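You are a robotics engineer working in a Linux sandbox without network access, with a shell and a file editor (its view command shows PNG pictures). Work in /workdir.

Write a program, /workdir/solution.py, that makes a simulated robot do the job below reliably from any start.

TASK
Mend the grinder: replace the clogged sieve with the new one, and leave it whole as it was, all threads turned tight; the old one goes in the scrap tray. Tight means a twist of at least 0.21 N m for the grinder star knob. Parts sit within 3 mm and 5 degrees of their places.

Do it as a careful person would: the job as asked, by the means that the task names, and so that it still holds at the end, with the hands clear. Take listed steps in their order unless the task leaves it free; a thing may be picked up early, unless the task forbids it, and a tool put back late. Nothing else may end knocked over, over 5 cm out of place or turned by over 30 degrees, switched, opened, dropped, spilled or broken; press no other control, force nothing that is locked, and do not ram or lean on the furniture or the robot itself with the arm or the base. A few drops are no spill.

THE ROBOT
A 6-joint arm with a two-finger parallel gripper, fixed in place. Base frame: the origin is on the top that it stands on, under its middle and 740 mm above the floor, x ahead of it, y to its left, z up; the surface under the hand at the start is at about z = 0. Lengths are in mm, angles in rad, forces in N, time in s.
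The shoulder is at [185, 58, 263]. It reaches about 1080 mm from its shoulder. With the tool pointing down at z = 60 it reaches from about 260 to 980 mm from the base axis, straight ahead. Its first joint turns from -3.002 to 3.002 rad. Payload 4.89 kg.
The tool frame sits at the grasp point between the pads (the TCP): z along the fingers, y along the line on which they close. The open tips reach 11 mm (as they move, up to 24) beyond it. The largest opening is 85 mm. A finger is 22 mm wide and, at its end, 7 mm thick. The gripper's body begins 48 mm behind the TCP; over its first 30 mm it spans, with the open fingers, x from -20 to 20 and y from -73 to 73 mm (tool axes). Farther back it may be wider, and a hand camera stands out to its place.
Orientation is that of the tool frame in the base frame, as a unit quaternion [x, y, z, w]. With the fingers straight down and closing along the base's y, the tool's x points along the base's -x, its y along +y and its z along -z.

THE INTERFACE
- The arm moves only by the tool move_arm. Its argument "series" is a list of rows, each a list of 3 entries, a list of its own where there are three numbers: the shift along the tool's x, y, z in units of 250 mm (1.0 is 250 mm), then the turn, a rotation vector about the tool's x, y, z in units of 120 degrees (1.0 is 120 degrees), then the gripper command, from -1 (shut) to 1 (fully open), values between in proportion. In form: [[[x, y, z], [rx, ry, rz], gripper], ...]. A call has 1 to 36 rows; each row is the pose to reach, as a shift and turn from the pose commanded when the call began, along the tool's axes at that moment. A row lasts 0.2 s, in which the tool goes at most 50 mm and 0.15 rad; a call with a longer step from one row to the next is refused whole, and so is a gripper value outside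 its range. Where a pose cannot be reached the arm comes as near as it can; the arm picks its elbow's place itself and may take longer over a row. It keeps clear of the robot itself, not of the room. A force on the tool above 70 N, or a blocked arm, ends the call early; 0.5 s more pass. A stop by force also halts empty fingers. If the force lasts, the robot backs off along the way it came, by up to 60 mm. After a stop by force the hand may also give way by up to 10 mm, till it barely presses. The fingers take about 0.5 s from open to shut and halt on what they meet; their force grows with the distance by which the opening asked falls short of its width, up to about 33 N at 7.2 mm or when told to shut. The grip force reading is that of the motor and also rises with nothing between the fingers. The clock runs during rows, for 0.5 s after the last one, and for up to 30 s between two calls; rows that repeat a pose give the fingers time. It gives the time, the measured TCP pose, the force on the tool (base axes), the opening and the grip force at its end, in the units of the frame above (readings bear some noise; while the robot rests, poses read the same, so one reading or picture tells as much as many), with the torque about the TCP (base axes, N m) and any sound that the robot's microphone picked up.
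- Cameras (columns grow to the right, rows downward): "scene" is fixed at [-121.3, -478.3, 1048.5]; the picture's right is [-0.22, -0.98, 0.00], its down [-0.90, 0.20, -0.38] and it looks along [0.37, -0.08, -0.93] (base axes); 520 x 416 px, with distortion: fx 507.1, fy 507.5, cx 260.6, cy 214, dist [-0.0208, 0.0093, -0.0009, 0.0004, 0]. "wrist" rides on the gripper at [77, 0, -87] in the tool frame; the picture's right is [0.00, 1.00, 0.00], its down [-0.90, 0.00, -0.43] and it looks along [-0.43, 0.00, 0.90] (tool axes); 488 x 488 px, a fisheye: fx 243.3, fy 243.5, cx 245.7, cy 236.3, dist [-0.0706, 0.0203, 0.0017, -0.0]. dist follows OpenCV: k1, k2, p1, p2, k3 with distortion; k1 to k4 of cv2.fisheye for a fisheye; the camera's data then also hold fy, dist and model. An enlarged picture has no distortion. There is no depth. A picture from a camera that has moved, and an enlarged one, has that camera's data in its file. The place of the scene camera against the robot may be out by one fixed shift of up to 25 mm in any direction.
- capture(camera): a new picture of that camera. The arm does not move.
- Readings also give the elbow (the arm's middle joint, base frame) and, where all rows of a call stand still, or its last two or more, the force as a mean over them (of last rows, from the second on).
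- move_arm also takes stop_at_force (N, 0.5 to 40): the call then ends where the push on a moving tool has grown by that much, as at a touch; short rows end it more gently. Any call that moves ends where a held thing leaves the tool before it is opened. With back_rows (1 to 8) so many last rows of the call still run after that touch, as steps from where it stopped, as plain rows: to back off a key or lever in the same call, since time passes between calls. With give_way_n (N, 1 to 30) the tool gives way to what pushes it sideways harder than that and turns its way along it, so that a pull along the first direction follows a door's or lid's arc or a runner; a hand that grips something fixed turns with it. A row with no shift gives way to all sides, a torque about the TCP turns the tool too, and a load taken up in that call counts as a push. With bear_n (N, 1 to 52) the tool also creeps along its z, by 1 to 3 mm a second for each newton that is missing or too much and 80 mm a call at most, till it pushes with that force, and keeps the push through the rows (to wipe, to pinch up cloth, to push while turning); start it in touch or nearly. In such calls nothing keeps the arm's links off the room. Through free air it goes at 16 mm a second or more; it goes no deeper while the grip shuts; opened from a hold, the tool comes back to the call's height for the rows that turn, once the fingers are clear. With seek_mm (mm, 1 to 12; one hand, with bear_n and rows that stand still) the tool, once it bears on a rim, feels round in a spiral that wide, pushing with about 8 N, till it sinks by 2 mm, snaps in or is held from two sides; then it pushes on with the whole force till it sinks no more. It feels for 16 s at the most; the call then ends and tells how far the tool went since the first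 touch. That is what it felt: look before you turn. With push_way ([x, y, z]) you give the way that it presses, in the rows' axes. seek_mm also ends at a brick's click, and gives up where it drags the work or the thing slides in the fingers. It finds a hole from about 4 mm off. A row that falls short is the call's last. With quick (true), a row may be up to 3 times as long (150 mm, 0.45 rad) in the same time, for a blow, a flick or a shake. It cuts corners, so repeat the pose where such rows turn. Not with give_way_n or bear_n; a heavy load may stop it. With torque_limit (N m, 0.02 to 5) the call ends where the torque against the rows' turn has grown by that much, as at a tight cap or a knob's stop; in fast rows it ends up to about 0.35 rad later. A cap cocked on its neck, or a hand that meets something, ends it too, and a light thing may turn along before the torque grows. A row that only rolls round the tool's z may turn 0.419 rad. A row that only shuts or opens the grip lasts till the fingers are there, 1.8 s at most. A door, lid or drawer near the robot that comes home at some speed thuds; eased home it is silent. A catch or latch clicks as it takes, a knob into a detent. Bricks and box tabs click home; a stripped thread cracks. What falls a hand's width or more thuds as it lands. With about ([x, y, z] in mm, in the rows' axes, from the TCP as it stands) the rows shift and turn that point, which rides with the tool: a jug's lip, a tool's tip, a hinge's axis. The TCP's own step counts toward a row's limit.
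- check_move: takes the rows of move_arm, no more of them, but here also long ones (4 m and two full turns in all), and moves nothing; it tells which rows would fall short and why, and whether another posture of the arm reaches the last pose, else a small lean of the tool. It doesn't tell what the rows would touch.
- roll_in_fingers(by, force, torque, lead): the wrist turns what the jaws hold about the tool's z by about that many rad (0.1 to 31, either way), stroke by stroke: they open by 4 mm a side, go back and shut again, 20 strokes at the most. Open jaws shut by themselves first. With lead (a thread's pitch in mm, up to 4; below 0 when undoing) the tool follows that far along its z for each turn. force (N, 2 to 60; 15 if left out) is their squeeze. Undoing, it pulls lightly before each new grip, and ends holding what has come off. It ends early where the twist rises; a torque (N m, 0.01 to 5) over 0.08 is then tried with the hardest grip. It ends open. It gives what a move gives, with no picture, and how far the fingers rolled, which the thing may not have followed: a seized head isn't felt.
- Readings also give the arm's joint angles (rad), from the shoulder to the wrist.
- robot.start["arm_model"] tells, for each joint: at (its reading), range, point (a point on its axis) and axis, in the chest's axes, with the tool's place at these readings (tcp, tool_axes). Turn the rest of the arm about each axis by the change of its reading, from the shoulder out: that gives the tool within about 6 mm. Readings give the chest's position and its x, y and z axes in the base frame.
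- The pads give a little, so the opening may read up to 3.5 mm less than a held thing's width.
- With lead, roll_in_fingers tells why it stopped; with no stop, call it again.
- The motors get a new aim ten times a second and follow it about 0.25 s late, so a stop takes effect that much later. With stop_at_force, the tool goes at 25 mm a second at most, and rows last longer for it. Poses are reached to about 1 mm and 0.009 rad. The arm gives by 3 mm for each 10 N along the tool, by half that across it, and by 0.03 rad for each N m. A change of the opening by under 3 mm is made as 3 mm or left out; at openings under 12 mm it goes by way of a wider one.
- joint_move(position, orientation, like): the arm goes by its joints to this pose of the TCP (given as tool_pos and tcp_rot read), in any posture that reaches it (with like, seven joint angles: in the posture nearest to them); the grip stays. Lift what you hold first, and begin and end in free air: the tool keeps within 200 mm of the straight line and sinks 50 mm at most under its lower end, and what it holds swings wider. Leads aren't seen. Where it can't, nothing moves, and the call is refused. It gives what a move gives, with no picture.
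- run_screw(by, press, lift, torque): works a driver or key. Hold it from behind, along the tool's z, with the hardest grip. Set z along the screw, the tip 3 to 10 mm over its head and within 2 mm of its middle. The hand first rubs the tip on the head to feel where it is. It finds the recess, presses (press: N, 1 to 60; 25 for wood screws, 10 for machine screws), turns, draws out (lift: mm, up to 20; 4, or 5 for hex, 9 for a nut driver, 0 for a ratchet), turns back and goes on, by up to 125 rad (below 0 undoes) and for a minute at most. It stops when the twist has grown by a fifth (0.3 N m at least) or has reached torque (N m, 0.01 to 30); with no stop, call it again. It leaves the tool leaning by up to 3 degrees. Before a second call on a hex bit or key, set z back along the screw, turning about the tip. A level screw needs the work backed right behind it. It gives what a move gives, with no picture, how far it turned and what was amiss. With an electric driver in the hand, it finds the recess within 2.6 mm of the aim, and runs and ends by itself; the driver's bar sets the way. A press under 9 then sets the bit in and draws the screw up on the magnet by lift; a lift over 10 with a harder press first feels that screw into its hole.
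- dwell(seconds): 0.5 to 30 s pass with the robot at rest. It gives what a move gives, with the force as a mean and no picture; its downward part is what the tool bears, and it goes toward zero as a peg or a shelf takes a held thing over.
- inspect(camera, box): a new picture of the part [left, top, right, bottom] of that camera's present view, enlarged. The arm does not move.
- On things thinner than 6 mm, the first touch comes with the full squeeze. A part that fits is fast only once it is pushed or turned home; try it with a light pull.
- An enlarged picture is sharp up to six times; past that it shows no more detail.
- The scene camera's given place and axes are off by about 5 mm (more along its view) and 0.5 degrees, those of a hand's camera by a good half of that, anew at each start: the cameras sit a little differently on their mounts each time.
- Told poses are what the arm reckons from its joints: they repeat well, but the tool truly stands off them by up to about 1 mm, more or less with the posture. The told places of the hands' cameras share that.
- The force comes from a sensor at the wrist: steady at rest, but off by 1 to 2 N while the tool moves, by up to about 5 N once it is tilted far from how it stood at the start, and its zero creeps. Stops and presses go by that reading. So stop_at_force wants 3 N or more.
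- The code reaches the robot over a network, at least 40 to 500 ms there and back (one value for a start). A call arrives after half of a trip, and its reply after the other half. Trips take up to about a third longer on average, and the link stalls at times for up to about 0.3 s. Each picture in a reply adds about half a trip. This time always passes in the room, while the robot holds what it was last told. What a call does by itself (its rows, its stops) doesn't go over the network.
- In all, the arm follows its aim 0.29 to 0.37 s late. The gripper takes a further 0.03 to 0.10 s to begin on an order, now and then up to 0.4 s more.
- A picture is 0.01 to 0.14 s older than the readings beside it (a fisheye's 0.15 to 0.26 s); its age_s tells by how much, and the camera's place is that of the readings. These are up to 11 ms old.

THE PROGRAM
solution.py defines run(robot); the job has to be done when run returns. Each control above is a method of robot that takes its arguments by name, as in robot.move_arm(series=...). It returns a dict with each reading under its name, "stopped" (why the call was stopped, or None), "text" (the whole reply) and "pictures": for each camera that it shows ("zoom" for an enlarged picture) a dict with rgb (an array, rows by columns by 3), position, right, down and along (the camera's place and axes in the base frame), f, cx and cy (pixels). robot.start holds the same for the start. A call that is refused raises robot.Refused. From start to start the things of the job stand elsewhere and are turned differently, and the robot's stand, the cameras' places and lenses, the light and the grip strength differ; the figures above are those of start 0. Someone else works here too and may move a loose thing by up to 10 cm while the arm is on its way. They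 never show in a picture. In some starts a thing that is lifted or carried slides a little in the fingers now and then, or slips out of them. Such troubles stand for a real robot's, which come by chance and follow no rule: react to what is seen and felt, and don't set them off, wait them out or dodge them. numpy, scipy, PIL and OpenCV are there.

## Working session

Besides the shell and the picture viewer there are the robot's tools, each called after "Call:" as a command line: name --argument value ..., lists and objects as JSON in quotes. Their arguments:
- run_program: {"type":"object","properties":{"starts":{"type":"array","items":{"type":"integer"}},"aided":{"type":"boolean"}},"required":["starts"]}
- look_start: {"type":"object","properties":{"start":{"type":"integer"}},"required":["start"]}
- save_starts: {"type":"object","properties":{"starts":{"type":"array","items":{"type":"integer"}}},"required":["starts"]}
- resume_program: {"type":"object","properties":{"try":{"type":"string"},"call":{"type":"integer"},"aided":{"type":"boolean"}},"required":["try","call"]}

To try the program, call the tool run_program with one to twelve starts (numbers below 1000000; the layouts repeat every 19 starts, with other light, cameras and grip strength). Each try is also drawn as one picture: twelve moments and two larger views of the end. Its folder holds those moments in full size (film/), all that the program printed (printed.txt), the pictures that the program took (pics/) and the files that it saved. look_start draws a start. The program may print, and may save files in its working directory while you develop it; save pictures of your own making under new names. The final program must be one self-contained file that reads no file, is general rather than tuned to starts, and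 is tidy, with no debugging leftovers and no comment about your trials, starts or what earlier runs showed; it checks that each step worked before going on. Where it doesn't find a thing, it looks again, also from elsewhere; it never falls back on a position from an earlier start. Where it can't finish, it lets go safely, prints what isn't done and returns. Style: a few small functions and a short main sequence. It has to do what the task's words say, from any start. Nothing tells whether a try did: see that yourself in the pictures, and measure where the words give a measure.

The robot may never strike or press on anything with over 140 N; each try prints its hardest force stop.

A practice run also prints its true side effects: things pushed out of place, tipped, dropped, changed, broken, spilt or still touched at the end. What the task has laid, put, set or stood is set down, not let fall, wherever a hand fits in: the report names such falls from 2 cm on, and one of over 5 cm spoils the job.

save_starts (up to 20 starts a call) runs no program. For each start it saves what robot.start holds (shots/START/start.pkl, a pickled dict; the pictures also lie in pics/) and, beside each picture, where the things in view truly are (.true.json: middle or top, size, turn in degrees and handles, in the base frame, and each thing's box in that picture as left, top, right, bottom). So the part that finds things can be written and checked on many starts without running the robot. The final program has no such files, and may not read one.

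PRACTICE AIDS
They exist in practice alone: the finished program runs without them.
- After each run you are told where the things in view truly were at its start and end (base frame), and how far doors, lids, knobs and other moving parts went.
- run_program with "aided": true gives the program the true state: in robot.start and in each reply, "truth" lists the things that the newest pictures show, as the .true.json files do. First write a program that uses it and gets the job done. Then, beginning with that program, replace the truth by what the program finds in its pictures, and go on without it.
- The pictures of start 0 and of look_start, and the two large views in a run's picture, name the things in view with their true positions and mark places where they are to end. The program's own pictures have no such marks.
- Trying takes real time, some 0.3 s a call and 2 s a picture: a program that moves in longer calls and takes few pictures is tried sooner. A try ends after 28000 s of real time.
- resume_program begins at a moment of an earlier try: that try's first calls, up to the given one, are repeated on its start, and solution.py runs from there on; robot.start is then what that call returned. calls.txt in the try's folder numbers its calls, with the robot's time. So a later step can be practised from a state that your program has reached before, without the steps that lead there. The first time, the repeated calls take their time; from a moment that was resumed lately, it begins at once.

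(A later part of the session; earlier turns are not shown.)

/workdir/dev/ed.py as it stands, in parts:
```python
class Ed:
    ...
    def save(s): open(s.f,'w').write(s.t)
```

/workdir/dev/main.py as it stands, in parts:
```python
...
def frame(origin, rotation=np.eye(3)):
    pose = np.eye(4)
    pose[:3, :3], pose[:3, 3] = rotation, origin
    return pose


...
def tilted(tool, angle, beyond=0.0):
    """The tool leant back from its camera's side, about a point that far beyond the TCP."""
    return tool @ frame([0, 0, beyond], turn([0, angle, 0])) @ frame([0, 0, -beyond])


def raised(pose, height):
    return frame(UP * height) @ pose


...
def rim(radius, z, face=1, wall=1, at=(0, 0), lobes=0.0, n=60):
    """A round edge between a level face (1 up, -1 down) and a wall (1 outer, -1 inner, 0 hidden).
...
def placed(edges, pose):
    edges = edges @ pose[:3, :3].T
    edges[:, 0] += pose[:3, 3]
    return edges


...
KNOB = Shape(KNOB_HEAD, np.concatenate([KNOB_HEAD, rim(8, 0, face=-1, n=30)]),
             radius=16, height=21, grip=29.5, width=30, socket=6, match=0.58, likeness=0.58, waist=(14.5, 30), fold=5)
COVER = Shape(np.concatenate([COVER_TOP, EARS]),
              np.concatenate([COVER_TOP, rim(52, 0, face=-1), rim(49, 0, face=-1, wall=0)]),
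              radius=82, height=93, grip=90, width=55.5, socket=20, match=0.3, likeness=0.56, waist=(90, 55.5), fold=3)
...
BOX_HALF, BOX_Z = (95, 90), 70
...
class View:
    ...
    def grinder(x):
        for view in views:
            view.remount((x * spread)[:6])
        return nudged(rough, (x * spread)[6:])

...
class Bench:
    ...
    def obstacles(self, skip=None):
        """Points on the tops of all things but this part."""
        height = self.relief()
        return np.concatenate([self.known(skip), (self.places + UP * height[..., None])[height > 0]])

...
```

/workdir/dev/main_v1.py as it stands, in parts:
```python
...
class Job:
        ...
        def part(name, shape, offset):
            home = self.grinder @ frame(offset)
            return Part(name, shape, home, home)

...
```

```bash
cd /workdir; sed -n 1000,1290p dev/main.py; cat dev/b.sh dev/hook.py dev/f.sh dev/ed.py
```

```text
            raise Mishap(f"the {part.name} finds no footing")
        part.pose = upright(target[:3, 3], heading(arm.pose @ self.hold))
        self.release(part)

    def insert(self, part):
        """Lowers the held part into its place, and feels round for that if it stands proud."""
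        arm, shape = self.arm, part.shape
        yaw = self.grip_yaw(part, part.home) if shape in (KNOB, SIEVE) else None
        self.carry(part, self.tool_for(part.home, yaw))
        self.measure_hold(part)
        goal = self.tool_for(part.home, yaw)
        over = at_least(raised(goal, shape.socket + 6), arm.aim[2, 3])
        arm.go(over)
        arm.settle(over, self.hold[2, 3])
        if not arm.feel(goal[2, 3] + shape.socket + 4 - over[2, 3], 6):
            arm.settle(raised(goal, shape.socket + 4), self.hold[2, 3])
            arm.feel(-shape.socket - 11, 8)
        if arm.pose[2, 3] - goal[2, 3] > 2.5:
            arm.seek()
            arm.feel(-shape.socket, 6)
        if arm.pose[2, 3] - goal[2, 3] > 2.5:
            raise Mishap(f"the {part.name} does not go into its place")
        part.pose = part.home
        self.release(part, 7 if shape is KNOB else GAP)

    def has_swing_room(self, place, yaw, obstacles):
        """Whether the hand, with its camera toward yaw, may lean both ways above this place."""
        arm = self.arm
        along, across, z = ((obstacles - place * [1, 1, 0]) @ turn(UP * yaw)).T
        barred = (np.abs(across) < 70) & (np.abs(along) < 150) & (z > np.abs(along) / 2 - 35)
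        barred |= (np.hypot(along + 210, across) < 150) & (z > 80)
        tool = downward([*place[:2], 30], yaw)
        return abs(arm.wrist(place, yaw)) < 1.5 and not barred.any() and arm.reaches(
            raised(tool, 200), tilted(tool, -0.55), raised(tilted(tool, 1.05), 60),
            tilted(tool, 1.05) @ frame([0, 0, -90]), tilted(tool, 1.05))

    def righting_place(self, part):
        """A (place, yaw) near the part at which the hand has the room to stand it up."""
        places, obstacles = self.bench.free_places(part, part.pose), self.bench.obstacles(part)
        while len(places):
            for wrist in (0.5, -0.5, 0.95, -0.95, 1.4, -1.4):
                yaw = heading(self.arm.above(places[0], 0, wrist))
                if self.has_swing_room(places[0], yaw, obstacles):
                    return places[0], yaw
            places = places[np.linalg.norm(places - places[0], axis=1) > 30]
        raise Failure(f"there is no room to stand the {part.name} up")

    def toppled_grip(self, part):
        """The (tool pose, width) that takes a toppled part, square to its axis if there is room."""
        arm, shape, obstacles = self.arm, part.shape, self.bench.obstacles(part)
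        tilt, top = lean(part.pose), np.arctan2(part.pose[1, 2], part.pose[0, 2])
        waist, width = part.point(shape.waist[0]), shape.waist[1]
        if tilt < 0.6:
            tool = downward(part.point(shape.grip), self.grip_yaw(part, upright(part.pose[:3, 3])))
            return frame(tool[:3, 3], leaning(top, tilt) @ tool[:3, :3]), shape.width
        floor, depth = placed(shape.body, part.pose)[:, 0, 2].min(), 6 if shape is COVER else 16
        tools = [downward(waist + UP * depth, arm.within_limit(waist, top + a)) for a in np.arange(48) * np.pi / 24]
        for tool in tools[::3] if tilt > 2.9 else tools[:1]:
            if self.has_swing_room(waist, heading(tool), obstacles):
                return at_least(tilted(tool, -0.52, depth), floor + 27), width
        if shape is COVER:
            return tilted(tools[0], -0.26, depth), width
        tool = max(tools, key=lambda tool: min(room(obstacles, tool, width + GAP), 4)
                   + 4 * np.cos(heading(tool) - top) ** 8)
        return at_least(tool, floor + 25), width

    def tip(self, part):
        """Takes a toppled part to where there is room and puts it down turned toward upright."""
        arm = self.arm
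        grip, width = self.toppled_grip(part)
        place, yaw = self.righting_place(part)
        start = grip @ frame([0, 0, -60])
        if not self.hover(downward(start[:3, 3], heading(start))):
            raise Mishap(f"the {part.name} is out of reach")
        arm.jaws(width + GAP)
        if not arm.go(start, stop_at_force=8):
            arm.settle(start, 16)
            arm.go(arm.aim @ frame([0, 0, 60]), stop_at_force=6)
        if np.linalg.norm((arm.pose - grip)[:3, 3]) > 5:
            raise Mishap(f"the fingers met something above the {part.name}")
        self.grip(part)
        if arm.width < 8:
            raise Mishap(f"the {part.name} is not in the fingers")
        self.lift(part, 30)
        arm.rise(0)
        top = (arm.aim @ self.hold)[:3, 2] @ turn(UP * heading(arm.aim))
        angle = min(np.arctan2(top[0], top[2]), 1.05) if top[2] > -0.8 else 1.05
        if angle < -0.6:
            yaw, angle = yaw + np.pi, 0
        goal = tilted(downward(place, yaw), angle, 16)
        goal = raised(goal, max(8 - placed(part.shape.edges, goal @ self.hold)[:, 0, 2].min(), 30))
        self.carry(part, downward(goal[:3, 3] + UP * 20, yaw), part.shape.radius + 25)
        arm.go(raised(goal, 20))
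        arm.feel(-60, 4)
        self.let_go()
        arm.go(arm.aim @ frame([0, 0, -50]))
        arm.rise(60)

    def stand_up(self, part):
        """Makes sure that the part, which has just been located, stands upright."""
        for _ in range(TRIES):
            if part.shape.stands(part.pose):
                return
            self.tip(part)
            self.locate(part)
        raise Mishap(f"the {part.name} does not stand up")

    def let_go(self):
        """Opens the fingers and notes about where their part has come down."""
        part, self.held = self.held, None
        if part is not None:
            pose = self.arm.pose @ self.hold
            x, y, _ = pose[:3] @ [0, 0, part.shape.height / 2, 1]
            part.pose = upright(self.bench.footings(np.array([[x, y, 0]])).mean(0), heading(pose))
        self.arm.loosen()

    def recover(self):
        """Frees the hand after a mishap, setting down what it still holds."""
        arm, part = self.arm, self.held
        if part is not None and self.holds(part) and self.hold[2, 2] < -0.95:
            arm.feel(part.shape.socket, 20)
            spot = self.free_place(part)
            return self.set_down(part, spot, self.grip_yaw(part, spot))
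        if part is not None and arm.width > 8:
            arm.feel(-arm.pose[2, 3], 4)
        self.let_go()
        arm.rise(np.clip(TRAVEL_Z - arm.pose[2, 3], 0, 50))
        arm.jaws(85)

    def repeat(self, step, *parts):
        """Does a step, recovering from mishaps in between."""
        trouble = None
        for _ in range(TRIES):
            try:
                if trouble:
                    self.recover()
                return step(*parts)
            except (Mishap, self.robot.Refused) as mishap:
                trouble = mishap
        raise Failure(str(trouble))

    # Threads

    def strokes(self, start, end, count, rows, **options):
        """Turns the knob by strokes from yaw start to yaw end; ends gripping it."""
        arm = self.arm
        place, gap = arm.aim[:3, 3], KNOB.width + 7
        way, yaw = [], start + wrap(heading(arm.aim) - start)
        for _ in range(count):
            way += [(downward(place, y), gap) for y in np.linspace(yaw, start, 3)]
            way += [(downward(place, y), 0) for y in [*np.linspace(start, end, rows + 1), end]]
            yaw = end
        return arm.follow(way, **options)

    def unscrew(self, knob):
        """Undoes the knob, which has just been examined, till a light pull lifts it."""
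        arm = self.arm
        knob.home = frame([*knob.pose[:2, 3], EAR_Z + THREAD], knob.home[:3, :3])
        low, high = self.swing(knob.home[:3, 3], knob.yaw)
        self.grasp(knob, STROKE_Z)
        for batch in range(1, 26):
            self.strokes(low, high, 5, 2)
            if not self.holds(knob):
                raise Mishap(f"the {knob.name} is not in the fingers")
            if batch * 5 * (high - low) > 9 * np.pi:
                rest = arm.lift
                arm.go(raised(arm.aim, 3))
                free = rest - arm.lift < 2.5
                arm.go(raised(arm.aim, -3))
                if free:
                    knob.pose = knob.home
                    return self.release(knob, 7)
        raise Mishap(f"the {knob.name} does not come loose")

    def wring(self, start, end):
        """Turns the knob on in small steps; True once it stands a steady twist of TIGHT."""
        arm, place = self.arm, self.arm.aim[:3, 3]
        arm.jaws(KNOB.width + 7)
        arm.go(downward(place, start))
        zero = arm.twist
        arm.jaws(0)
        for yaw in np.linspace(start, end, 17)[1:]:
            arm.go(downward(place, yaw))
            if arm.twist - zero > TIGHT:
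                return True
        return False

    def tighten(self, knob):
        """Runs the knob, which has just been examined, down its thread and turns it tight."""
        low, high = self.swing(knob.home[:3, 3], knob.yaw)
        self.grasp(knob, STROKE_Z)
        for _ in range(25):
            if self.strokes(high, low, 4, 4, torque_limit=0.3) and self.wring(high, low):
                knob.pose = raised(knob.home, -THREAD)
                return self.release(knob, 7)
        raise Mishap(f"the {knob.name} does not tighten")

    # The steps

    def take_off(self, part):
        self.locate(part)
        if self.bench.is_home(part) and part.shape is KNOB:
            self.unscrew(part)
        self.stand_up(part)
        if part.pose[2, 3] > BOX_Z / 2:
            self.survey()
            spot = self.free_place(part)
            self.locate(part)
            self.pick(part)
            self.set_down(part, spot, self.grip_yaw(part, spot))
            self.locate(part)

    def aim_at_tray(self, part):
        """Looks at the tray from above; the jaws are to open along its long side."""
        arm, bench = self.arm, self.bench
        self.survey()
        if bench.tray is None:
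            raise Mishap("the scrap tray was not found")
        place = bench.tray[:3, 3]
        part.yaw = min(heading(bench.tray) + np.array([-0.5, 0.5]) * np.pi, key=lambda a: abs(arm.wrist(place, a)))
        arm.hop(downward(place + UP * TRAVEL_Z, part.yaw), TRAVEL_Z)
        tray = spot_tray(arm.look(), place)
        if tray is not None:
            bench.tray = tray

    def scrap(self, part):
        bench = self.bench
        self.aim_at_tray(part)
        self.locate(part)
        if not bench.is_scrapped(part):
            self.stand_up(part)
            self.pick(part)
            self.set_down(part, raised(bench.tray, TRAY_Z), part.yaw)
            self.aim_at_tray(part)
            if not (self.examine(part) and bench.is_scrapped(part)):
                raise Mishap(f"the {part.name} is not in the tray")

    def fit(self, part):
        bench = self.bench
        if part is bench.throat:
            part.home = frame([*bench.new.pose[:2, 3], THROAT_Z], part.home[:3, :3])
        self.survey()
        self.locate(part)
        if not bench.is_home(part):
            self.stand_up(part)
            self.pick(part)
            self.insert(part)
            self.confirm(part)

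    def fasten(self, knob):
        self.fit(knob)
        self.tighten(knob)
        self.confirm(knob)

    def confirm(self, part):
        if not (self.examine(part) and self.bench.is_home(part)):
            raise Mishap(f"the {part.name} is not in its place")

    def withdraw(self):
        """Lets go of anything still held, on a footing, and takes the hand clear."""
        arm = self.arm
        with suppress(Mishap, self.robot.Refused):
            if self.held is not None and arm.width > 8:
                arm.feel(-arm.pose[2, 3], 4)
        with suppress(Mishap, self.robot.Refused):
            self.let_go()
            arm.rise(max(TRAVEL_Z + 40 - arm.pose[2, 3], 0))


def run(robot):
    job = Job(robot)
    bench = job.bench
    steps = [*[(job.take_off, part) for part in (*bench.knobs, bench.cover, bench.throat)],
             (job.scrap, bench.old),
             *[(job.fit, part) for part in (bench.new, bench.throat, bench.cover)],
             *[(job.fasten, knob) for knob in bench.knobs]]
    try:
        job.repeat(job.measure)
        job.repeat(job.hunt, bench.new)
        while steps:
            job.repeat(*steps[0])
            steps.pop(0)
        print("The grinder is mended.")
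    except Failure as failure:
        print(f"Stopped because {failure}. Not done:",
              "; ".join(f"{step.__name__.replace('_', ' ')} the {part.name}" for step, part in steps))
    job.withdraw()
#!/bin/sh
cd /workdir/dev; cat main.py hook.py $1 > ../solution.py; python3 -m py_compile ../solution.py


# ================= dev hook =================
import pickle as _pk, time as _tm, functools as _ft, traceback as _tb
_L=open('log.txt','w'); _S={'d':0,'n':0,'t':0,'truth':None,'calls':0}
def _f(x):
    if isinstance(x,Part): return x.name+'@'+_f(x.pose)
    if x is None: return '-'
    if isinstance(x,np.ndarray):
        if x.shape==(4,4): return '<%.1f %.1f %.1f y%.1f l%.1f>'%(*x[:3,3],np.degrees(heading(x)),np.degrees(min(lean(x),np.pi-lean(x)) if abs(x[2,2])>0.9 else lean(x)))
        return str(np.round(x,3).tolist()) if x.size<13 else '..'
    if isinstance(x,(float,np.floating)): return '%.2f'%x
    if isinstance(x,View): return 'v%d'%getattr(x,'n',0)
    if isinstance(x,(list,tuple)): return '['+' '.join(_f(y) for y in x[:6])+']'
    if isinstance(x,(Job,Arm,Shape)): return ''
    return getattr(x,'__name__',None) or str(x)
def _w(s): _L.write('%7.1f %s%s\n'%(_S['t'],' '*_S['d'],s)); _L.flush()
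def _wrap(fn,pre=True,skip=0):
    @_ft.wraps(fn)
    def g(*a,**k):
        if pre: _w('> '+fn.__name__+' '+' '.join(_f(x) for x in a))
        _S['d']+=1
        try: r=fn(*a,**k)
        except (Mishap,Failure) as e:
            _S['d']-=1; _w('! %s %s: %s'%(fn.__name__,type(e).__name__,e))
            if not hasattr(e,'told'): e.told=1; print(int(_S['t']),'#%d'%_S['calls'],fn.__name__,str(e)[:60])
            raise
        _S['d']-=1
        if r is not None or not pre: _w('= '+fn.__name__+' '+('' if pre else ' '.join(_f(x) for x in a[:1]))+' -> '+_f(r))
        return r
    return g
for _n,_v in list(vars(Job).items()):
    if callable(_v) and _n[0]!='_' and _n not in('swing','grip_yaw','aim_at_tray','tool_for','holds','repeat','strokes','hover','look_round','lookouts','has_swing_room','identify','lift') and not isinstance(_v,staticmethod): setattr(Job,_n,_wrap(_v))
_q={'q':0}
def _quiet(fn):
    def g(*a,**k):
        _q['q']+=1; t=_tm.process_time()
        try: r=fn(*a,**k)
        finally: _q['q']-=1
        if not _q['q']: _w('= %s %s -> %s (%.0fs)'%(fn.__name__,_f(a[0]),_f(r),_tm.process_time()-t))
        return r
    return g
for _n in ('refine','calibrate','search','spot_lying','spot_changes','spot_grinder'): globals()[_n]=_quiet(globals()[_n])
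_hv=Job.hover
def _hover(s,g):
    r=_hv(s,g)
    if not r: _w('hover refused '+_f(g))
    return r
Job.hover=_hover
_rp=Job.repeat
def _repeat(s,step,*pp):
    b,a=s.bench,s.arm; _S['step']=_S.get('step',-1)+1
    if _S['step']<_S.get('skip',0): return
    if b.views and 'skip' not in _S:
        s.robot.dwell(seconds=0.5)
        _pk.dump(dict(step=_S['step'],b={k:getattr(b,k) for k in('grinder','axis','tray','places','bare','once_bare')},views=[v.camera for v in b.views],parts=[(p.home,p.pose,p.yaw) for p in b.parts],
          a={k:getattr(a,k) for k in('aim','plumb','opening','pivot','offset','lens_pose','mount')},lens=a.lens.camera),open('state%d.pkl'%_S['calls'],'wb'))
        _w('STATE %d step %d %s %s'%(_S['calls'],_S['step'],step.__name__,pp and pp[0].name))
    return _rp(s,step,*pp)
Job.repeat=_repeat
def _restore(path):
    d=_pk.load(open(path,'rb')); _S['skip']=d['step']
    def init(s,robot):
        s.robot=robot; s.held=s.hold=None; a=s.arm=Arm.__new__(Arm); a.robot=robot; a.read(robot.dwell(seconds=0.5)); vars(a).update(d['a']); a.lens=View(d['lens'])
        b=s.bench=Bench(); vars(b).update(d['b']); b.views=[View(c,a.mount) for c in d['views']]
        for p,x in zip(b.parts,d["parts"]): p.home,p.pose,p.yaw=x
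    Job.__init__=init
for _n in ('settle',):
    def _mk(fn):
        def g(s,goal,*a):
            c=_S['calls']; fn(s,goal,*a); _w('settle %d miss %s'%(_S['calls']-c,_f(np.round((goal-s.pose)[:3]@[0,0,a[0] if a else 0,1],1))))
        return g
    setattr(Arm,_n,_mk(getattr(Arm,_n)))
_fo0=Arm.follow
def _fo1(s,way,**o):
    a=s.aim
    try: return _fo0(s,way,**o)
    except Mishap as m:
        if 'out of reach' in str(m): _w('#%d short: %s -> %s at %s | %s'%(_S['calls'],_f(a),_f(way[-1][0]),_f(s.pose),_S['text'].replace('\n',' ')[:520]))
        raise
Arm.follow=_fo1
_vi=View.__init__
def _init(s,picture,mount=np.zeros(6)):
    _vi(s,picture,mount)
    if _q['q']: return
    _S['n']+=1; s.n=_S['n']
    _pk.dump({'pictures':{'p':picture},'mount':mount,'truth':_S['truth'],'tool':_S.get('tool')},open('v%03d.pkl'%s.n,'wb'))
    if _S['truth'] and _S.get('tool') is not None:
        p=np.array(_S['tool'][0]); T=[t for t in _S['truth'] if 'centre' in t and t['name']!='leaflet']
        T.sort(key=lambda t:np.hypot(*(t['centre']-p)[:2])+0.3*abs(t['centre'][2]-p[2]))
        _w('view %d truth %s'%(s.n,[(t['name'][-7:],t['centre'],t['yaw'],t['tilt']) for t in T[:2]]))
View.__init__=_init
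class _Spy:
    def __init__(s,r): s._r=r; s.start=r.start; s.Refused=r.Refused
    def __getattr__(s,n):
        def call(**k):
            r=getattr(s._r,n)(**k); _S['calls']+=1; _S['t']=r.get('clock',_S['t']); _S['truth']=r.get('truth'); _S['text']=r.get('text')
            if n=='check_move' and 'fall short' in r['text']: _w('#%d check %d rows: %s'%(_S['calls'],len(k['series']),r['text'][:_S.get('ck',160)].replace('\n',' ')))
            if 'tool_pos' in r:
                _S['tool']=(r['tool_pos'],r['tcp_rot']); o={a:b for a,b in k.items() if a!='series'}
                snd=[l for l in r['text'].split('\n') if 'sound' in l or 'heard' in l]
                if o or r['stopped'] or snd or n!='move_arm' or _S.get('w')!=round(r['gripper_width']/5):
                    _w('#%d %s %s p%s F%s T%.2f w%.1f %s %s'%(_S['calls'],n[:4],o or '',r['tool_pos'],r['ft_force'],r['torque'][2],r['gripper_width'],(r['stopped'] or '')[:60],snd or ''))
                _S['w']=round(r['gripper_width']/5)
            return r
        return call
_run=run
def run(robot):
    t0=_tm.time()
    try: _run(_Spy(robot))
    except Exception: _w(_tb.format_exc()); print(_tb.format_exc()[-400:])
    print('end',_S['t'],'calls',_S['calls'],'real',int(_tm.time()-t0))
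#!/bin/sh
grep -v "check \|hover refused\|= search\|= refine\|settle\|STATE\|dwel\|! \(set_down\|take_off\|fit\|insert\|scrap\|fasten\|stand_up\|pick\)" | cut -c1-${1:-190}
class Ed:
    def __init__(s,f='/workdir/dev/main.py'): s.f=f; s.t=open(f).read()
    def __call__(s,a,b,n=1):
        assert s.t.count(a)==n,(s.t.count(a),a)
        s.t=s.t.replace(a,b)
    def block(s,a,z,b):
        assert s.t.count(a)==1,(s.t.count(a),a)
        i=s.t.index(a); j=s.t.index(z,i+len(a)); s.t=s.t[:i]+b+s.t[j:]
    def save(s): open(s.f,'w').write(s.t)
```

```bash
cd /workdir; ls runs | tail -20; grep -v "check " runs/034_start0/log.txt | grep -n "short:" | head -5 | cut -c1-700; grep -v "check " runs/034_start0/log.txt | grep -n "> tip\|righting\|toppled_grip\|> recover\|> let_go" | cut -c1-200 | head -30
```

```text
031_start119
032_start119
033_start0
033_start1
033_start17
033_start2
033_start3
033_start4
033_start5
033_start6
033_start7
033_start9
034_start0
034_start1
034_start17
034_start2
034_start3
034_start4
034_start6
034_start7
562: 1710.7    #763 short: <14.2 -571.9 136.1 y46.0 l119.8> -> <44.3 -540.7 196.1 y46.0 l0.0> at <23.3 -560.5 195.5 y45.5 l137.9> | clock: 1710.7 tool_pos: [23.3, -560.5, 195.5] tcp_rot: [0.86, 0.362, 0.33, -0.141] ft_force: [1.0, 1.5, -1.1] torque: [-0.15, 0.02, -0.1] gripper_width: 62.4 grasp_force: 0.1 joint angles: [-1.983, 0.628, 0.0, 1.382, 1.307, 1.335, 0.274] elbow: [-33.0, -232.2, 607.0] out of reach, approached as far as the arm can: row 5 (row 5: the arm would meet the robot's body; short by 3.0 mm and 0.07 rad) joints allow a turn about the tool's z of: [2.618, -3.316] chest position: [0.3, -0.1, 263.2] chest axes: [[1.0, 0.0001, 0.
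570: 1713.5  #766 short: <23.3 -560.5 195.5 y45.5 l137.9> -> <44.3 -540.7 235.0 y46.0 l0.0> at <23.5 -560.5 196.7 y45.5 l137.9> | clock: 1713.5 tool_pos: [23.5, -560.5, 196.7] tcp_rot: [0.86, 0.362, 0.33, -0.141] ft_force: [1.5, 1.0, -1.2] torque: [-0.09, 0.08, -0.03] gripper_width: 70.6 grasp_force: 0.2 joint angles: [-1.983, 0.627, 0.0, 1.382, 1.306, 1.335, 0.274] elbow: [-33.0, -231.1, 607.0] out of reach, approached as far as the arm can: row 1 (row 1: the arm would meet the robot's body; short by 38.0 mm and 0.0 rad) joints allow a turn about the tool's z of: [0.0, -3.316] chest position: [0.3, -0.1, 263.2] chest axes: [[1.0, 0.0, 0.0], 
576: 1716.3  #769 short: <23.5 -560.5 196.7 y45.5 l137.9> -> <44.3 -540.7 235.0 y46.0 l0.0> at <23.5 -560.5 196.7 y45.5 l137.9> | clock: 1716.3 tool_pos: [23.5, -560.5, 196.7] tcp_rot: [0.86, 0.362, 0.33, -0.141] ft_force: [1.4, 1.4, -0.9] torque: [-0.14, 0.08, -0.07] gripper_width: 79.2 grasp_force: 0.2 joint angles: [-1.983, 0.627, 0.0, 1.382, 1.306, 1.335, 0.274] elbow: [-33.0, -231.1, 607.0] out of reach, approached as far as the arm can: row 1 (row 1: the arm would meet the robot's body; short by 38.0 mm and 0.0 rad) joints allow a turn about the tool's z of: [0.0, -3.316] chest position: [0.3, -0.1, 263.2] chest axes: [[1.0, 0.0, 0.0], 
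582: 1719.0  #772 short: <23.5 -560.5 196.7 y45.5 l137.9> -> <44.3 -540.7 234.1 y46.0 l0.0> at <23.5 -560.5 197.6 y45.5 l137.9> | clock: 1719.0 tool_pos: [23.5, -560.5, 197.6] tcp_rot: [0.86, 0.362, 0.33, -0.141] ft_force: [2.6, 1.1, -1.1] torque: [-0.08, 0.18, 0.04] gripper_width: 85.0 grasp_force: 0.1 joint angles: [-1.983, 0.627, 0.0, 1.381, 1.304, 1.335, 0.274] elbow: [-33.0, -231.1, 607.0] out of reach, approached as far as the arm can: row 1 (row 1: the arm would meet the robot's body; short by 37.0 mm and 0.0 rad) joints allow a turn about the tool's z of: [0.0, -3.316] chest position: [0.3, -0.1, 263.2] chest axes: [[1.0, 0.0, 0.0], [
587: 1721.6  #775 short: <23.5 -560.5 197.6 y45.5 l137.9> -> <44.3 -540.7 235.0 y46.0 l0.0> at <23.5 -560.5 197.6 y45.5 l137.9> | clock: 1721.6 tool_pos: [23.5, -560.5, 197.6] tcp_rot: [0.86, 0.362, 0.33, -0.141] ft_force: [2.2, 0.9, -1.1] torque: [-0.08, 0.15, 0.01] gripper_width: 85.0 grasp_force: 0.2 joint angles: [-1.983, 0.627, 0.0, 1.381, 1.304, 1.335, 0.274] elbow: [-33.0, -231.1, 607.0] out of reach, approached as far as the arm can: row 1 (row 1: the arm would meet the robot's body; short by 37.0 mm and 0.0 rad) joints allow a turn about the tool's z of: [0.0, -3.316] chest position: [0.3, -0.1, 263.2] chest axes: [[1.0, 0.0, 0.0], [
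240:  795.2 > recover 
241:  795.2  > let_go 
260:  843.4   > tip  cover@<272.9 -582.3 111.5 y-6.5 l34.4>
261:  843.4    > toppled_grip  cover@<272.9 -582.3 111.5 y-6.5 l34.4>
262:  843.4    = toppled_grip  -> [<301.7 -538.5 191.6 y56.7 l14.9> 55.50]
263:  843.4    > righting_place  cover@<272.9 -582.3 111.5 y-6.5 l34.4>
264:  843.4    = righting_place  -> [[53.926, -590.733, 0.0] 1.83]
275:  910.1    > let_go 
329: 1048.2 > recover 
330: 1048.2  > let_go 
359: 1164.5   > tip  cover@<-82.3 -650.7 67.1 y79.6 l116.4>
360: 1164.5    > toppled_grip  cover@<-82.3 -650.7 67.1 y79.6 l116.4>
361: 1164.5    = toppled_grip  -> [<-10.2 -690.1 32.9 y-28.6 l14.9> 55.50]
362: 1164.5    > righting_place  cover@<-82.3 -650.7 67.1 y79.6 l116.4>
363: 1164.5    = righting_place  -> [[3.926, -610.733, 0.0] 0.76]
374: 1211.3    > let_go 
467: 1388.1 > recover 
468: 1388.1  > let_go 
542: 1618.6   > tip  cover@<337.4 -322.0 67.4 y-9.5 l116.2>
543: 1618.6    > toppled_grip  cover@<337.4 -322.0 67.4 y-9.5 l116.2>
544: 1618.6    = toppled_grip  -> [<341.3 -404.3 33.5 y-87.3 l14.9> 55.50]
545: 1618.6    > righting_place  cover@<337.4 -322.0 67.4 y-9.5 l116.2>
546: 1618.6    = righting_place  -> [[53.926, -530.733, 0.0] 0.80]
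559: 1703.7    > let_go 
566: 1710.7 > recover 
567: 1710.7  > let_go 
572: 1713.5 > recover 
573: 1713.5  > let_go 
578: 1716.3 > recover 
579: 1716.3  > let_go 
```

```bash
cd /workdir/dev; cp main.py main_v3b.py; python3 - <<'E'
from ed import Ed
e=Ed()
e('''            raised(tool, 200), tilted(tool, -0.55), raised(tilted(tool, 1.05), 60),
            tilted(tool, 1.05) @ frame([0, 0, -90]), tilted(tool, 1.05))''','''            raised(tool, 200), tilted(tool, -0.55), raised(tilted(tool, 1.05), 60),
            tilted(tool, 1.05) @ frame([0, 0, -90]), tilted(tool, 1.05), tool @ frame([-80, 0, -200]))''')
e('''        self.grinder = self.axis = self.tray = self.places = self.bare = self.views = None
''','''        self.grinder = self.axis = self.berth = self.tray = self.places = self.bare = self.views = None
''')
e('''        self.grinder, self.axis = grinder, grinder[:3, 3]
''','''        self.grinder, self.axis, self.berth = grinder, grinder[:3, 3], grinder @ frame(BERTH)
''')
e('''        taken = np.concatenate([self.obstacles(part), *np.linspace(self.axis, ends, 30)])
''','''        taken = np.concatenate([self.obstacles(part), *np.linspace(self.axis, ends, 30)])
        if part.shape is KNOB:
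            taken = np.concatenate([taken, placed(rim(COVER.radius, 0), self.berth)[:, 0]])
''')
e('''        """Places with room for the part, off the ways of the sieves, the nearest first."""''','''        """Places with room for the part, off the sieves' ways and the cover's berth, the nearest first."""''')
e('''        """A pose on bare bench well within reach: near the part's home, for the cover away from the bench's edge."""
        near = self.bench.grinder @ frame([60, 200, 0]) if part.shape is COVER else part.home
''','''        """A pose on bare bench, well within reach and near the part's home or berth."""
        near = self.bench.berth if part.shape is COVER else part.home
''')
e('''BOX_HALF, BOX_Z = (95, 90), 70
''','''BOX_HALF, BOX_Z = (95, 90), 70
BERTH = (40, 205, 0)    # where the cover waits if it can: behind the grinder, away from the bench's edge
''')
e.save()
E
sh b.sh; cd ..; tail -3 solution.py
```

```text
    try: _run(_Spy(robot))
    except Exception: _w(_tb.format_exc()); print(_tb.format_exc()[-400:])
    print('end',_S['t'],'calls',_S['calls'],'real',int(_tm.time()-t0))
```

Call:
run_program --starts '[124,125,126,127,128,129,130,131,132,133,134,135]'

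```text
start 124: the program ran to its end; ended at 1868 s after 801 calls; force stops 0; side effects: none; picture: runs/035_start124/film.png
truly, at the start (base frame, mm): new sieve middle [307.0, -420.0, 17.0], turned -101.0 degrees; feed throat middle [253.0, -560.0, 124.0], turned -90.0 degrees; grinder cover middle [268.0, -560.0, 128.0], turned -90.0 degrees; grinder star knob middle [323.0, -560.0, 101.0], turned -90.0 degrees; grinder star knob middle [218.0, -499.0, 101.0], turned -90.0 degrees; grinder star knob middle [218.0, -621.0, 101.0], turned -90.0 degrees; scrap tray top [248.0, -820.0, 4.0], turned -90.0 degrees
truly, at the end (base frame, mm): feed throat middle [253.0, -560.0, 124.0], turned -91.0 degrees; grinder cover middle [268.0, -560.0, 128.0], turned -90.0 degrees; grinder star knob middle [218.0, -499.0, 100.0], turned -89.0 degrees; grinder star knob middle [218.0, -621.0, 100.0], turned 139.0 degrees; clogged sieve middle [248.0, -820.0, 21.0], turned -90.0 degrees; scrap tray top [248.0, -820.0, 4.0], turned -90.0 degrees; scrap tray middle [248.0, -820.0, 14.0], turned -90.0 degrees
The grinder is mended.
end 1867.9 calls 801 real 719

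start 125: the program ran to its end; ended at 1856 s after 788 calls; force stops 0; side effects: none; picture: runs/035_start125/film.png
truly, at the start (base frame, mm): new sieve middle [394.0, -642.0, 17.0], turned 118.0 degrees; grinder cover middle [218.0, -560.0, 128.0], turned -90.0 degrees; grinder star knob middle [273.0, -560.0, 101.0], turned -90.0 degrees; grinder star knob middle [168.0, -499.0, 101.0], turned -90.0 degrees; grinder star knob middle [168.0, -621.0, 101.0], turned -90.0 degrees; scrap tray top [198.0, -820.0, 4.0], turned -90.0 degrees; leaflet middle [430.0, -226.0, 133.0], turned -78.0 degrees
truly, at the end (base frame, mm): feed throat middle [203.0, -560.0, 124.0], turned -90.0 degrees; grinder cover middle [218.0, -560.0, 128.0], turned -90.0 degrees; grinder star knob middle [273.0, -560.0, 100.0], turned -68.0 degrees; grinder star knob middle [168.0, -499.0, 100.0], turned -110.0 degrees; grinder star knob middle [168.0, -621.0, 100.0], turned -40.0 degrees; clogged sieve middle [196.0, -822.0, 21.0], turned -90.0 degrees; scrap tray top [198.0, -820.0, 4.0], turned -90.0 degrees; scrap tray middle [198.0, -820.0, 14.0], turned -90.0 degrees
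The grinder is mended.
end 1856.3 calls 788 real 737

start 126: the program ran to its end; ended at 2214 s after 892 calls; force stops 0; side effects: none; picture: runs/035_start126/film.png
truly, at the start (base frame, mm): new sieve middle [424.0, -346.0, 17.0], turned 0.0 degrees; feed throat middle [540.0, -252.0, 124.0], turned -45.0 degrees; grinder cover middle [550.0, -242.0, 128.0], turned -45.0 degrees; grinder star knob middle [589.0, -203.0, 101.0], turned -45.0 degrees; grinder star knob middle [472.0, -234.0, 101.0], turned -45.0 degrees; grinder star knob middle [558.0, -320.0, 101.0], turned -45.0 degrees; scrap tray top [720.0, -440.0, 4.0], turned -45.0 degrees; scrap tray middle [720.0, -440.0, 14.0], turned -45.0 degrees
truly, at the end (base frame, mm): feed throat middle [540.0, -253.0, 124.0], turned -46.0 degrees; grinder cover middle [550.0, -242.0, 128.0], turned -45.0 degrees; grinder star knob middle [589.0, -203.0, 100.0], turned -9.0 degrees; grinder star knob middle [472.0, -234.0, 100.0], turned -44.0 degrees; grinder star knob middle [558.0, -320.0, 100.0], turned 107.0 degrees; clogged sieve middle [720.0, -440.0, 21.0], turned -45.0 degrees; scrap tray top [720.0, -440.0, 4.0], turned -45.0 degrees; scrap tray middle [720.0, -440.0, 14.0], turned -45.0 degrees
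1133 #488 pick the feed throat is not in the fingers
The grinder is mended.
end 2214.0 calls 892 real 879

start 127: the program ran to its end; ended at 57 s after 53 calls; force stops 0; side effects: none; picture: runs/035_start127/film.png
truly, at the start (base frame, mm): new sieve middle [438.0, -609.0, 17.0], turned -25.0 degrees; grinder cover middle [218.0, -560.0, 128.0], turned -90.0 degrees; grinder star knob middle [168.0, -499.0, 101.0], turned -90.0 degrees; grinder star knob middle [168.0, -621.0, 101.0], turned -90.0 degrees; scrap tray top [198.0, -820.0, 4.0], turned -90.0 degrees
truly, at the end (base frame, mm): new sieve middle [438.0, -609.0, 17.0], turned -25.0 degrees; grinder cover middle [218.0, -560.0, 128.0], turned -90.0 degrees; grinder star knob middle [168.0, -499.0, 101.0], turned -90.0 degrees; grinder star knob middle [168.0, -621.0, 101.0], turned -90.0 degrees; scrap tray top [198.0, -820.0, 4.0], turned -90.0 degrees
Stopped because it found no way there; nothing moved. Not done: take off the star knob 1; take off the star knob 2; take off the star knob 3; take off the cover; take off the feed throat; scrap the clogged sieve; fit the new sieve; fit the feed throat; fit the cover; fasten the star knob 1; fasten the star knob 2; fasten the star knob 3
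end 56.4 calls 47 real 57

start 128: the program ran to its end; ended at 2190 s after 850 calls; force stops 0; side effects: none; picture: runs/035_start128/film.png
truly, at the start (base frame, mm): new sieve middle [506.0, -494.0, 17.0], turned 96.0 degrees; feed throat middle [540.0, -252.0, 124.0], turned -45.0 degrees; grinder cover middle [550.0, -242.0, 128.0], turned -45.0 degrees; grinder star knob middle [589.0, -203.0, 101.0], turned -45.0 degrees; grinder star knob middle [472.0, -234.0, 101.0], turned -45.0 degrees; grinder star knob middle [558.0, -320.0, 101.0], turned -45.0 degrees; scrap tray top [720.0, -440.0, 4.0], turned -45.0 degrees
truly, at the end (base frame, mm): feed throat middle [540.0, -252.0, 124.0], turned -44.0 degrees; grinder cover middle [550.0, -242.0, 128.0], turned -45.0 degrees; grinder star knob middle [589.0, -203.0, 100.0], turned 162.0 degrees; grinder star knob middle [472.0, -234.0, 100.0], turned 169.0 degrees; grinder star knob middle [558.0, -320.0, 100.0], turned -69.0 degrees; clogged sieve middle [721.0, -442.0, 21.0], turned -45.0 degrees; scrap tray top [720.0, -440.0, 4.0], turned -45.0 degrees; scrap tray middle [720.0, -440.0, 14.0], turned -45.0 degrees
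1186 #477 carry stopped in row 6: the held thing left the tool; the commande
The grinder is mended.
end 2190.3 calls 850 real 840

start 129: the program ran to its end; ended at 1808 s after 799 calls; force stops 0; side effects: none; picture: runs/035_start129/film.png
truly, at the start (base frame, mm): new sieve middle [809.0, -212.0, 17.0], turned -12.0 degrees; grinder cover middle [590.0, -268.0, 128.0], turned -180.0 degrees; grinder star knob middle [590.0, -323.0, 101.0], turned -180.0 degrees; grinder star knob middle [651.0, -218.0, 101.0], turned -180.0 degrees; grinder star knob middle [529.0, -218.0, 101.0], turned -180.0 degrees; scrap tray top [330.0, -248.0, 4.0], turned -180.0 degrees; sealing ring box middle [-10.0, -578.0, 43.0], turned -176.0 degrees; scrap tray middle [330.0, -248.0, 14.0], turned -180.0 degrees
truly, at the end (base frame, mm): feed throat middle [591.0, -253.0, 124.0], turned -180.0 degrees; grinder cover middle [591.0, -268.0, 128.0], turned 180.0 degrees; grinder star knob middle [590.0, -323.0, 100.0], turned -117.0 degrees; grinder star knob middle [651.0, -218.0, 100.0], turned -142.0 degrees; grinder star knob middle [529.0, -218.0, 100.0], turned -114.0 degrees; clogged sieve middle [331.0, -247.0, 21.0], turned -180.0 degrees; scrap tray top [330.0, -248.0, 4.0], turned 180.0 degrees; scrap tray middle [330.0, -248.0, 14.0], turned 180.0 degrees
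460 #172 carry stopped in row 14: the held thing left the tool; the command
The grinder is mended.
end 1808.1 calls 799 real 727

start 130: the program ran to its end; ended at 2945 s after 1144 calls; force stops 0; side effects: none; picture: runs/035_start130/film.png
truly, at the start (base frame, mm): new sieve middle [398.0, -606.0, 17.0], turned 155.0 degrees; feed throat middle [203.0, -560.0, 124.0], turned -90.0 degrees; grinder cover middle [218.0, -560.0, 128.0], turned -90.0 degrees; grinder star knob middle [273.0, -560.0, 101.0], turned -90.0 degrees; grinder star knob middle [168.0, -499.0, 101.0], turned -90.0 degrees; grinder star knob middle [168.0, -621.0, 101.0], turned -90.0 degrees; scrap tray top [198.0, -820.0, 4.0], turned -90.0 degrees
truly, at the end (base frame, mm): feed throat middle [203.0, -560.0, 124.0], turned -90.0 degrees; grinder cover middle [218.0, -560.0, 128.0], turned -90.0 degrees; grinder star knob middle [273.0, -560.0, 100.0], turned -82.0 degrees; grinder star knob middle [168.0, -499.0, 100.0], turned -105.0 degrees; grinder star knob middle [168.0, -621.0, 100.0], turned 60.0 degrees; clogged sieve middle [197.0, -820.0, 21.0], turned -90.0 degrees; scrap tray top [198.0, -820.0, 4.0], turned -90.0 degrees; scrap tray middle [198.0, -820.0, 14.0], turned -90.0 degrees
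1379 #566 carry stopped in row 14: the held thing left the tool; the command
2328 #916 tip the fingers met something above the star knob 3
The grinder is mended.
end 2945.1 calls 1144 real 1144

start 131: the program ran to its end; ended at 2187 s after 896 calls; force stops 0; side effects: none; picture: runs/035_start131/film.png
truly, at the start (base frame, mm): new sieve middle [839.0, -120.0, 17.0], turned 130.0 degrees; feed throat middle [590.0, -253.0, 124.0], turned -180.0 degrees; grinder cover middle [590.0, -268.0, 128.0], turned -180.0 degrees; grinder star knob middle [590.0, -323.0, 101.0], turned -180.0 degrees; grinder star knob middle [651.0, -218.0, 101.0], turned -180.0 degrees; grinder star knob middle [529.0, -218.0, 101.0], turned -180.0 degrees; scrap tray top [330.0, -248.0, 4.0], turned -180.0 degrees
truly, at the end (base frame, mm): feed throat middle [590.0, -253.0, 124.0], turned -177.0 degrees; grinder cover middle [590.0, -268.0, 128.0], turned 179.0 degrees; grinder star knob middle [590.0, -323.0, 100.0], turned -135.0 degrees; grinder star knob middle [651.0, -218.0, 100.0], turned -161.0 degrees; grinder star knob middle [529.0, -218.0, 100.0], turned -136.0 degrees; clogged sieve middle [330.0, -247.0, 21.0], turned -180.0 degrees; scrap tray top [330.0, -248.0, 4.0], turned -180.0 degrees; scrap tray middle [330.0, -248.0, 14.0], turned -180.0 degrees
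1295 #591 pick the star knob 1 is not in the fingers
The grinder is mended.
end 2186.7 calls 896 real 854

start 132: the program ran to its end; ended at 2432 s after 981 calls; force stops 0; side effects: none; picture: runs/035_start132/film.png
truly, at the start (base frame, mm): new sieve middle [465.0, -290.0, 17.0], turned 121.0 degrees; grinder cover middle [621.0, -242.0, 128.0], turned -45.0 degrees; grinder star knob middle [660.0, -203.0, 101.0], turned -45.0 degrees; grinder star knob middle [543.0, -234.0, 101.0], turned -45.0 degrees; grinder star knob middle [628.0, -320.0, 101.0], turned -45.0 degrees; scrap tray top [791.0, -440.0, 4.0], turned -45.0 degrees; leaflet middle [537.0, 117.0, 133.0], turned -43.0 degrees
truly, at the end (base frame, mm): feed throat middle [611.0, -252.0, 124.0], turned -46.0 degrees; grinder cover middle [621.0, -242.0, 128.0], turned -45.0 degrees; grinder star knob middle [660.0, -203.0, 100.0], turned -25.0 degrees; grinder star knob middle [543.0, -234.0, 100.0], turned 148.0 degrees; grinder star knob middle [628.0, -320.0, 100.0], turned -21.0 degrees; clogged sieve middle [791.0, -441.0, 21.0], turned -45.0 degrees; scrap tray top [791.0, -440.0, 4.0], turned -45.0 degrees; scrap tray middle [791.0, -440.0, 14.0], turned -45.0 degrees
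1271 #568 carry stopped in row 9: the held thing left the tool; the commande
The grinder is mended.
end 2431.8 calls 981 real 978

start 133: the program ran to its end; ended at 2027 s after 882 calls; force stops 0; side effects: none; picture: runs/035_start133/film.png
truly, at the start (base frame, mm): new sieve middle [399.0, -652.0, 17.0], turned 114.0 degrees; grinder cover middle [268.0, -610.0, 128.0], turned -90.0 degrees; grinder star knob middle [323.0, -610.0, 101.0], turned -90.0 degrees; grinder star knob middle [218.0, -549.0, 101.0], turned -90.0 degrees; grinder star knob middle [218.0, -671.0, 101.0], turned -90.0 degrees; scrap tray top [248.0, -870.0, 4.0], turned -90.0 degrees
truly, at the end (base frame, mm): feed throat middle [253.0, -611.0, 124.0], turned -90.0 degrees; grinder cover middle [268.0, -611.0, 128.0], turned -90.0 degrees; grinder star knob middle [323.0, -610.0, 100.0], turned 119.0 degrees; grinder star knob middle [218.0, -549.0, 100.0], turned -102.0 degrees; grinder star knob middle [218.0, -671.0, 100.0], turned -68.0 degrees; clogged sieve middle [248.0, -870.0, 21.0], turned -91.0 degrees; scrap tray top [248.0, -871.0, 4.0], turned -90.0 degrees; scrap tray middle [248.0, -871.0, 14.0], turned -90.0 degrees
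1163 #557 pick the cover is not in the fingers
The grinder is mended.
end 2026.9 calls 882 real 784

start 134: the program ran to its end; ended at 2134 s after 807 calls; force stops 0; side effects: none; picture: runs/035_start134/film.png
truly, at the start (base frame, mm): new sieve middle [475.0, -111.0, 17.0], turned -14.0 degrees; feed throat middle [610.0, -252.0, 124.0], turned -45.0 degrees; grinder cover middle [621.0, -242.0, 128.0], turned -45.0 degrees; grinder star knob middle [660.0, -203.0, 101.0], turned -45.0 degrees; grinder star knob middle [543.0, -234.0, 101.0], turned -45.0 degrees; grinder star knob middle [628.0, -320.0, 101.0], turned -45.0 degrees; scrap tray top [791.0, -440.0, 4.0], turned -45.0 degrees; leaflet middle [618.0, 113.0, 133.0], turned -42.0 degrees
truly, at the end (base frame, mm): feed throat middle [611.0, -253.0, 124.0], turned -45.0 degrees; grinder cover middle [621.0, -242.0, 128.0], turned -45.0 degrees; grinder star knob middle [660.0, -203.0, 100.0], turned -4.0 degrees; grinder star knob middle [628.0, -320.0, 100.0], turned -140.0 degrees; clogged sieve middle [792.0, -441.0, 21.0], turned -45.0 degrees; scrap tray top [791.0, -440.0, 4.0], turned -45.0 degrees; scrap tray middle [791.0, -440.0, 14.0], turned -45.0 degrees
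The grinder is mended.
end 2133.8 calls 807 real 811

start 135: the program ran to its end; ended at 1989 s after 866 calls; force stops 0; side effects: none; picture: runs/035_start135/film.png
truly, at the start (base frame, mm): new sieve middle [481.0, 88.0, 17.0], turned -158.0 degrees; feed throat middle [610.0, 153.0, 124.0], turned 0.0 degrees; grinder cover middle [610.0, 168.0, 128.0], turned 0.0 degrees; grinder star knob middle [610.0, 223.0, 101.0], turned 0.0 degrees; grinder star knob middle [549.0, 118.0, 101.0], turned 0.0 degrees; grinder star knob middle [671.0, 118.0, 101.0], turned 0.0 degrees; scrap tray top [870.0, 148.0, 4.0], turned 0.0 degrees
truly, at the end (base frame, mm): feed throat middle [611.0, 153.0, 124.0], turned -7.0 degrees; grinder cover middle [610.0, 168.0, 128.0], turned 0.0 degrees; grinder star knob middle [610.0, 223.0, 100.0], turned -54.0 degrees; grinder star knob middle [549.0, 118.0, 100.0], turned 33.0 degrees; grinder star knob middle [671.0, 118.0, 100.0], turned 110.0 degrees; clogged sieve middle [871.0, 147.0, 21.0], turned -1.0 degrees; scrap tray top [870.0, 148.0, 4.0], turned 0.0 degrees; scrap tray middle [870.0, 148.0, 14.0], turned 0.0 degrees; leaflet middle [353.0, 369.0, 133.0], turned -1.0 degrees
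807 #332 carry stopped in row 20: the held thing left the tool; the command
1439 #672 carry stopped in row 15: the held thing left the tool; the command
The grinder is mended.
end 1989.1 calls 866 real 806
```

```bash
cd /workdir; cat runs/035_start127/log.txt | cut -c1-330 | head -60; cat runs/035_start127/calls.txt | head -30 | cut -c1-300
```

```text
    0.0 > measure 
    0.0  > sight_grinder 
    0.0   = spot_grinder v2 -> [[0.36 <-23.0 339.0 0.0 y100.0 l0.0>] [0.36 <-35.0 351.0 0.0 y95.0 l0.0>] [0.35 <-40.0 341.0 0.0 y95.0 l0.0>] [0.33 <289.0 789.0 0.0 y0.0 l0.0>] [0.33 <289.0 786.0 0.0 y0.0 l0.0>] [0.31 <346.0 770.0 0.0 y120.0 l0.0>]] (3s)
    0.0   #3 check 19 rows: would fall short: row 1, 2, 3, 4, 5, 6, 7, 8, 9, 10, 11, 12, 13, 14, 15, 16, 17, 18, 19 (row 1: the arm would meet the robot's body; short by 40.0 mm and 0.175 
    4.9   #4 move  p[-139.3, -763.3, 342.7] F[0.0, 0.3, -0.3] T-0.01 w85.3  
    4.9   > recover 
    4.9    > let_go 
    8.2    #7 move {'stop_at_force': 20} p[-139.3, -763.3, 342.7] F[0.0, 0.2, -0.6] T-0.01 w85.3  
    9.5   > measure 
    9.5    > sight_grinder 
    9.5     = spot_grinder v4 -> [[0.36 <-23.0 339.0 0.0 y100.0 l0.0>] [0.36 <-35.0 349.0 0.0 y95.0 l0.0>] [0.35 <-36.0 346.0 0.0 y95.0 l0.0>] [0.34 <289.0 786.0 0.0 y0.0 l0.0>] [0.31 <346.0 770.0 0.0 y120.0 l0.0>] [0.31 <379.0 164.0 0.0 y150.0 l0.0>]] (3s)
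    9.5     #11 check 19 rows: would fall short: row 1, 2, 3, 4, 5, 6, 7, 8, 9, 10, 11, 12, 13, 14, 15, 16, 17, 18, 19 (row 1: the arm would meet the robot's body; short by 40.0 mm and 0.175 
   14.6     > recover 
   14.6      > let_go 
   17.8      #15 move {'stop_at_force': 20} p[-139.3, -763.3, 342.7] F[-0.4, 0.1, -0.3] T-0.01 w85.3  
   19.4     > measure 
   19.4      > sight_grinder 
   19.4       = spot_grinder v6 -> [[0.36 <-23.0 339.0 0.0 y100.0 l0.0>] [0.35 <-38.0 342.0 0.0 y95.0 l0.0>] [0.35 <-35.0 349.0 0.0 y95.0 l0.0>] [0.34 <289.0 786.0 0.0 y0.0 l0.0>] [0.31 <376.0 171.0 0.0 y-30.0 l0.0>] [0.31 <347.0 770.0 0.0 y120.0 l0.0>]] (3s)
   19.4       #19 check 19 rows: would fall short: row 1, 2, 3, 4, 5, 6, 7, 8, 9, 10, 11, 12, 13, 14, 15, 16, 17, 18, 19 (row 1: the arm would meet the robot's body; short by 40.0 mm and 0.175 
   24.4       > recover 
   24.4        > let_go 
   27.7        #23 move {'stop_at_force': 20} p[-139.3, -763.3, 342.7] F[-0.2, 0.1, -0.5] T-0.01 w85.3  
   29.0       > measure 
   29.0        > sight_grinder 
   29.0         = spot_grinder v8 -> [[0.36 <-40.0 341.0 0.0 y95.0 l0.0>] [0.36 <-23.0 339.0 0.0 y100.0 l0.0>] [0.36 <-35.0 349.0 0.0 y95.0 l0.0>] [0.34 <289.0 787.0 0.0 y0.0 l0.0>] [0.31 <375.0 164.0 0.0 y70.0 l0.0>] [0.30 <345.0 768.0 0.0 y120.0 l0.0>]] (2s)
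   29.0         #27 check 19 rows: would fall short: row 1, 2, 3, 4, 5, 6, 7, 8, 9, 10, 11, 12, 13, 14, 15, 16, 17, 18, 19 (row 1: the arm would meet the robot's body; short by 40.0 mm and 0.175 
   33.9         > recover 
   33.9          > let_go 
   37.1          #31 move {'stop_at_force': 20} p[-139.3, -763.3, 342.7] F[-0.1, -0.1, -0.2] T-0.01 w85.3  
   38.5         > measure 
   38.5          > sight_grinder 
   38.5           = spot_grinder v10 -> [[0.36 <-23.0 339.0 0.0 y100.0 l0.0>] [0.35 <-38.0 342.0 0.0 y95.0 l0.0>] [0.35 <-35.0 349.0 0.0 y95.0 l0.0>] [0.34 <289.0 787.0 0.0 y0.0 l0.0>] [0.33 <291.0 794.0 0.0 y0.0 l0.0>] [0.31 <347.0 770.0 0.0 y120.0 l0.0>]] (2s)
   38.5           #35 check 19 rows: would fall short: row 1, 2, 3, 4, 5, 6, 7, 8, 9, 10, 11, 12, 13, 14, 15, 16, 17, 18, 19 (row 1: the arm would meet the robot's body; short by 40.0 mm and 0.175 
   43.4           > recover 
   43.4            > let_go 
   46.7            #39 move {'stop_at_force': 20} p[-139.3, -763.3, 342.7] F[-0.1, 0.2, -0.2] T-0.01 w85.3  
   48.0           > measure 
   48.0            > sight_grinder 
   48.0             = spot_grinder v12 -> [[0.35 <-23.0 339.0 0.0 y100.0 l0.0>] [0.34 <-35.0 349.0 0.0 y95.0 l0.0>] [0.34 <289.0 789.0 0.0 y0.0 l0.0>] [0.33 <289.0 794.0 0.0 y0.0 l0.0>] [0.32 <10.0 -294.0 0.0 y180.0 l0.0>] [0.31 <346.0 770.0 0.0 y120.0 l0.0>]] (2s)
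   48.0             #43 check 19 rows: would fall short: row 1, 2, 3, 4, 5, 6, 7, 8, 9, 10, 11, 12, 13, 14, 15, 16, 17, 18, 19 (row 1: the arm would meet the robot's body; short by 40.0 mm and 0.175 
   52.9             > withdraw 
   52.9              > let_go 
   56.4              #47 move {'stop_at_force': 20} p[-139.3, -763.3, 342.7] F[-0.2, 0.2, -0.3] T0.00 w85.3  
1 0.2 s capture
2 0.6 s capture
3 3.6 s check_move
4 4.9 s move_arm
5 6.5 s move_arm
6 6.8 s check_move
7 8.2 s move_arm
8 9.5 s move_arm
9 9.9 s capture
10 10.3 s capture
11 13.3 s check_move
12 14.6 s move_arm
13 16.2 s move_arm
14 16.5 s check_move
15 17.8 s move_arm
16 19.4 s move_arm
17 19.7 s capture
18 20.1 s capture
19 23.0 s check_move
20 24.4 s move_arm
21 26.0 s move_arm
22 26.3 s check_move
23 27.7 s move_arm
24 29.0 s move_arm
25 29.3 s capture
26 29.7 s capture
27 32.5 s check_move
28 33.9 s move_arm
29 35.5 s move_arm
30 35.8 s check_move
```

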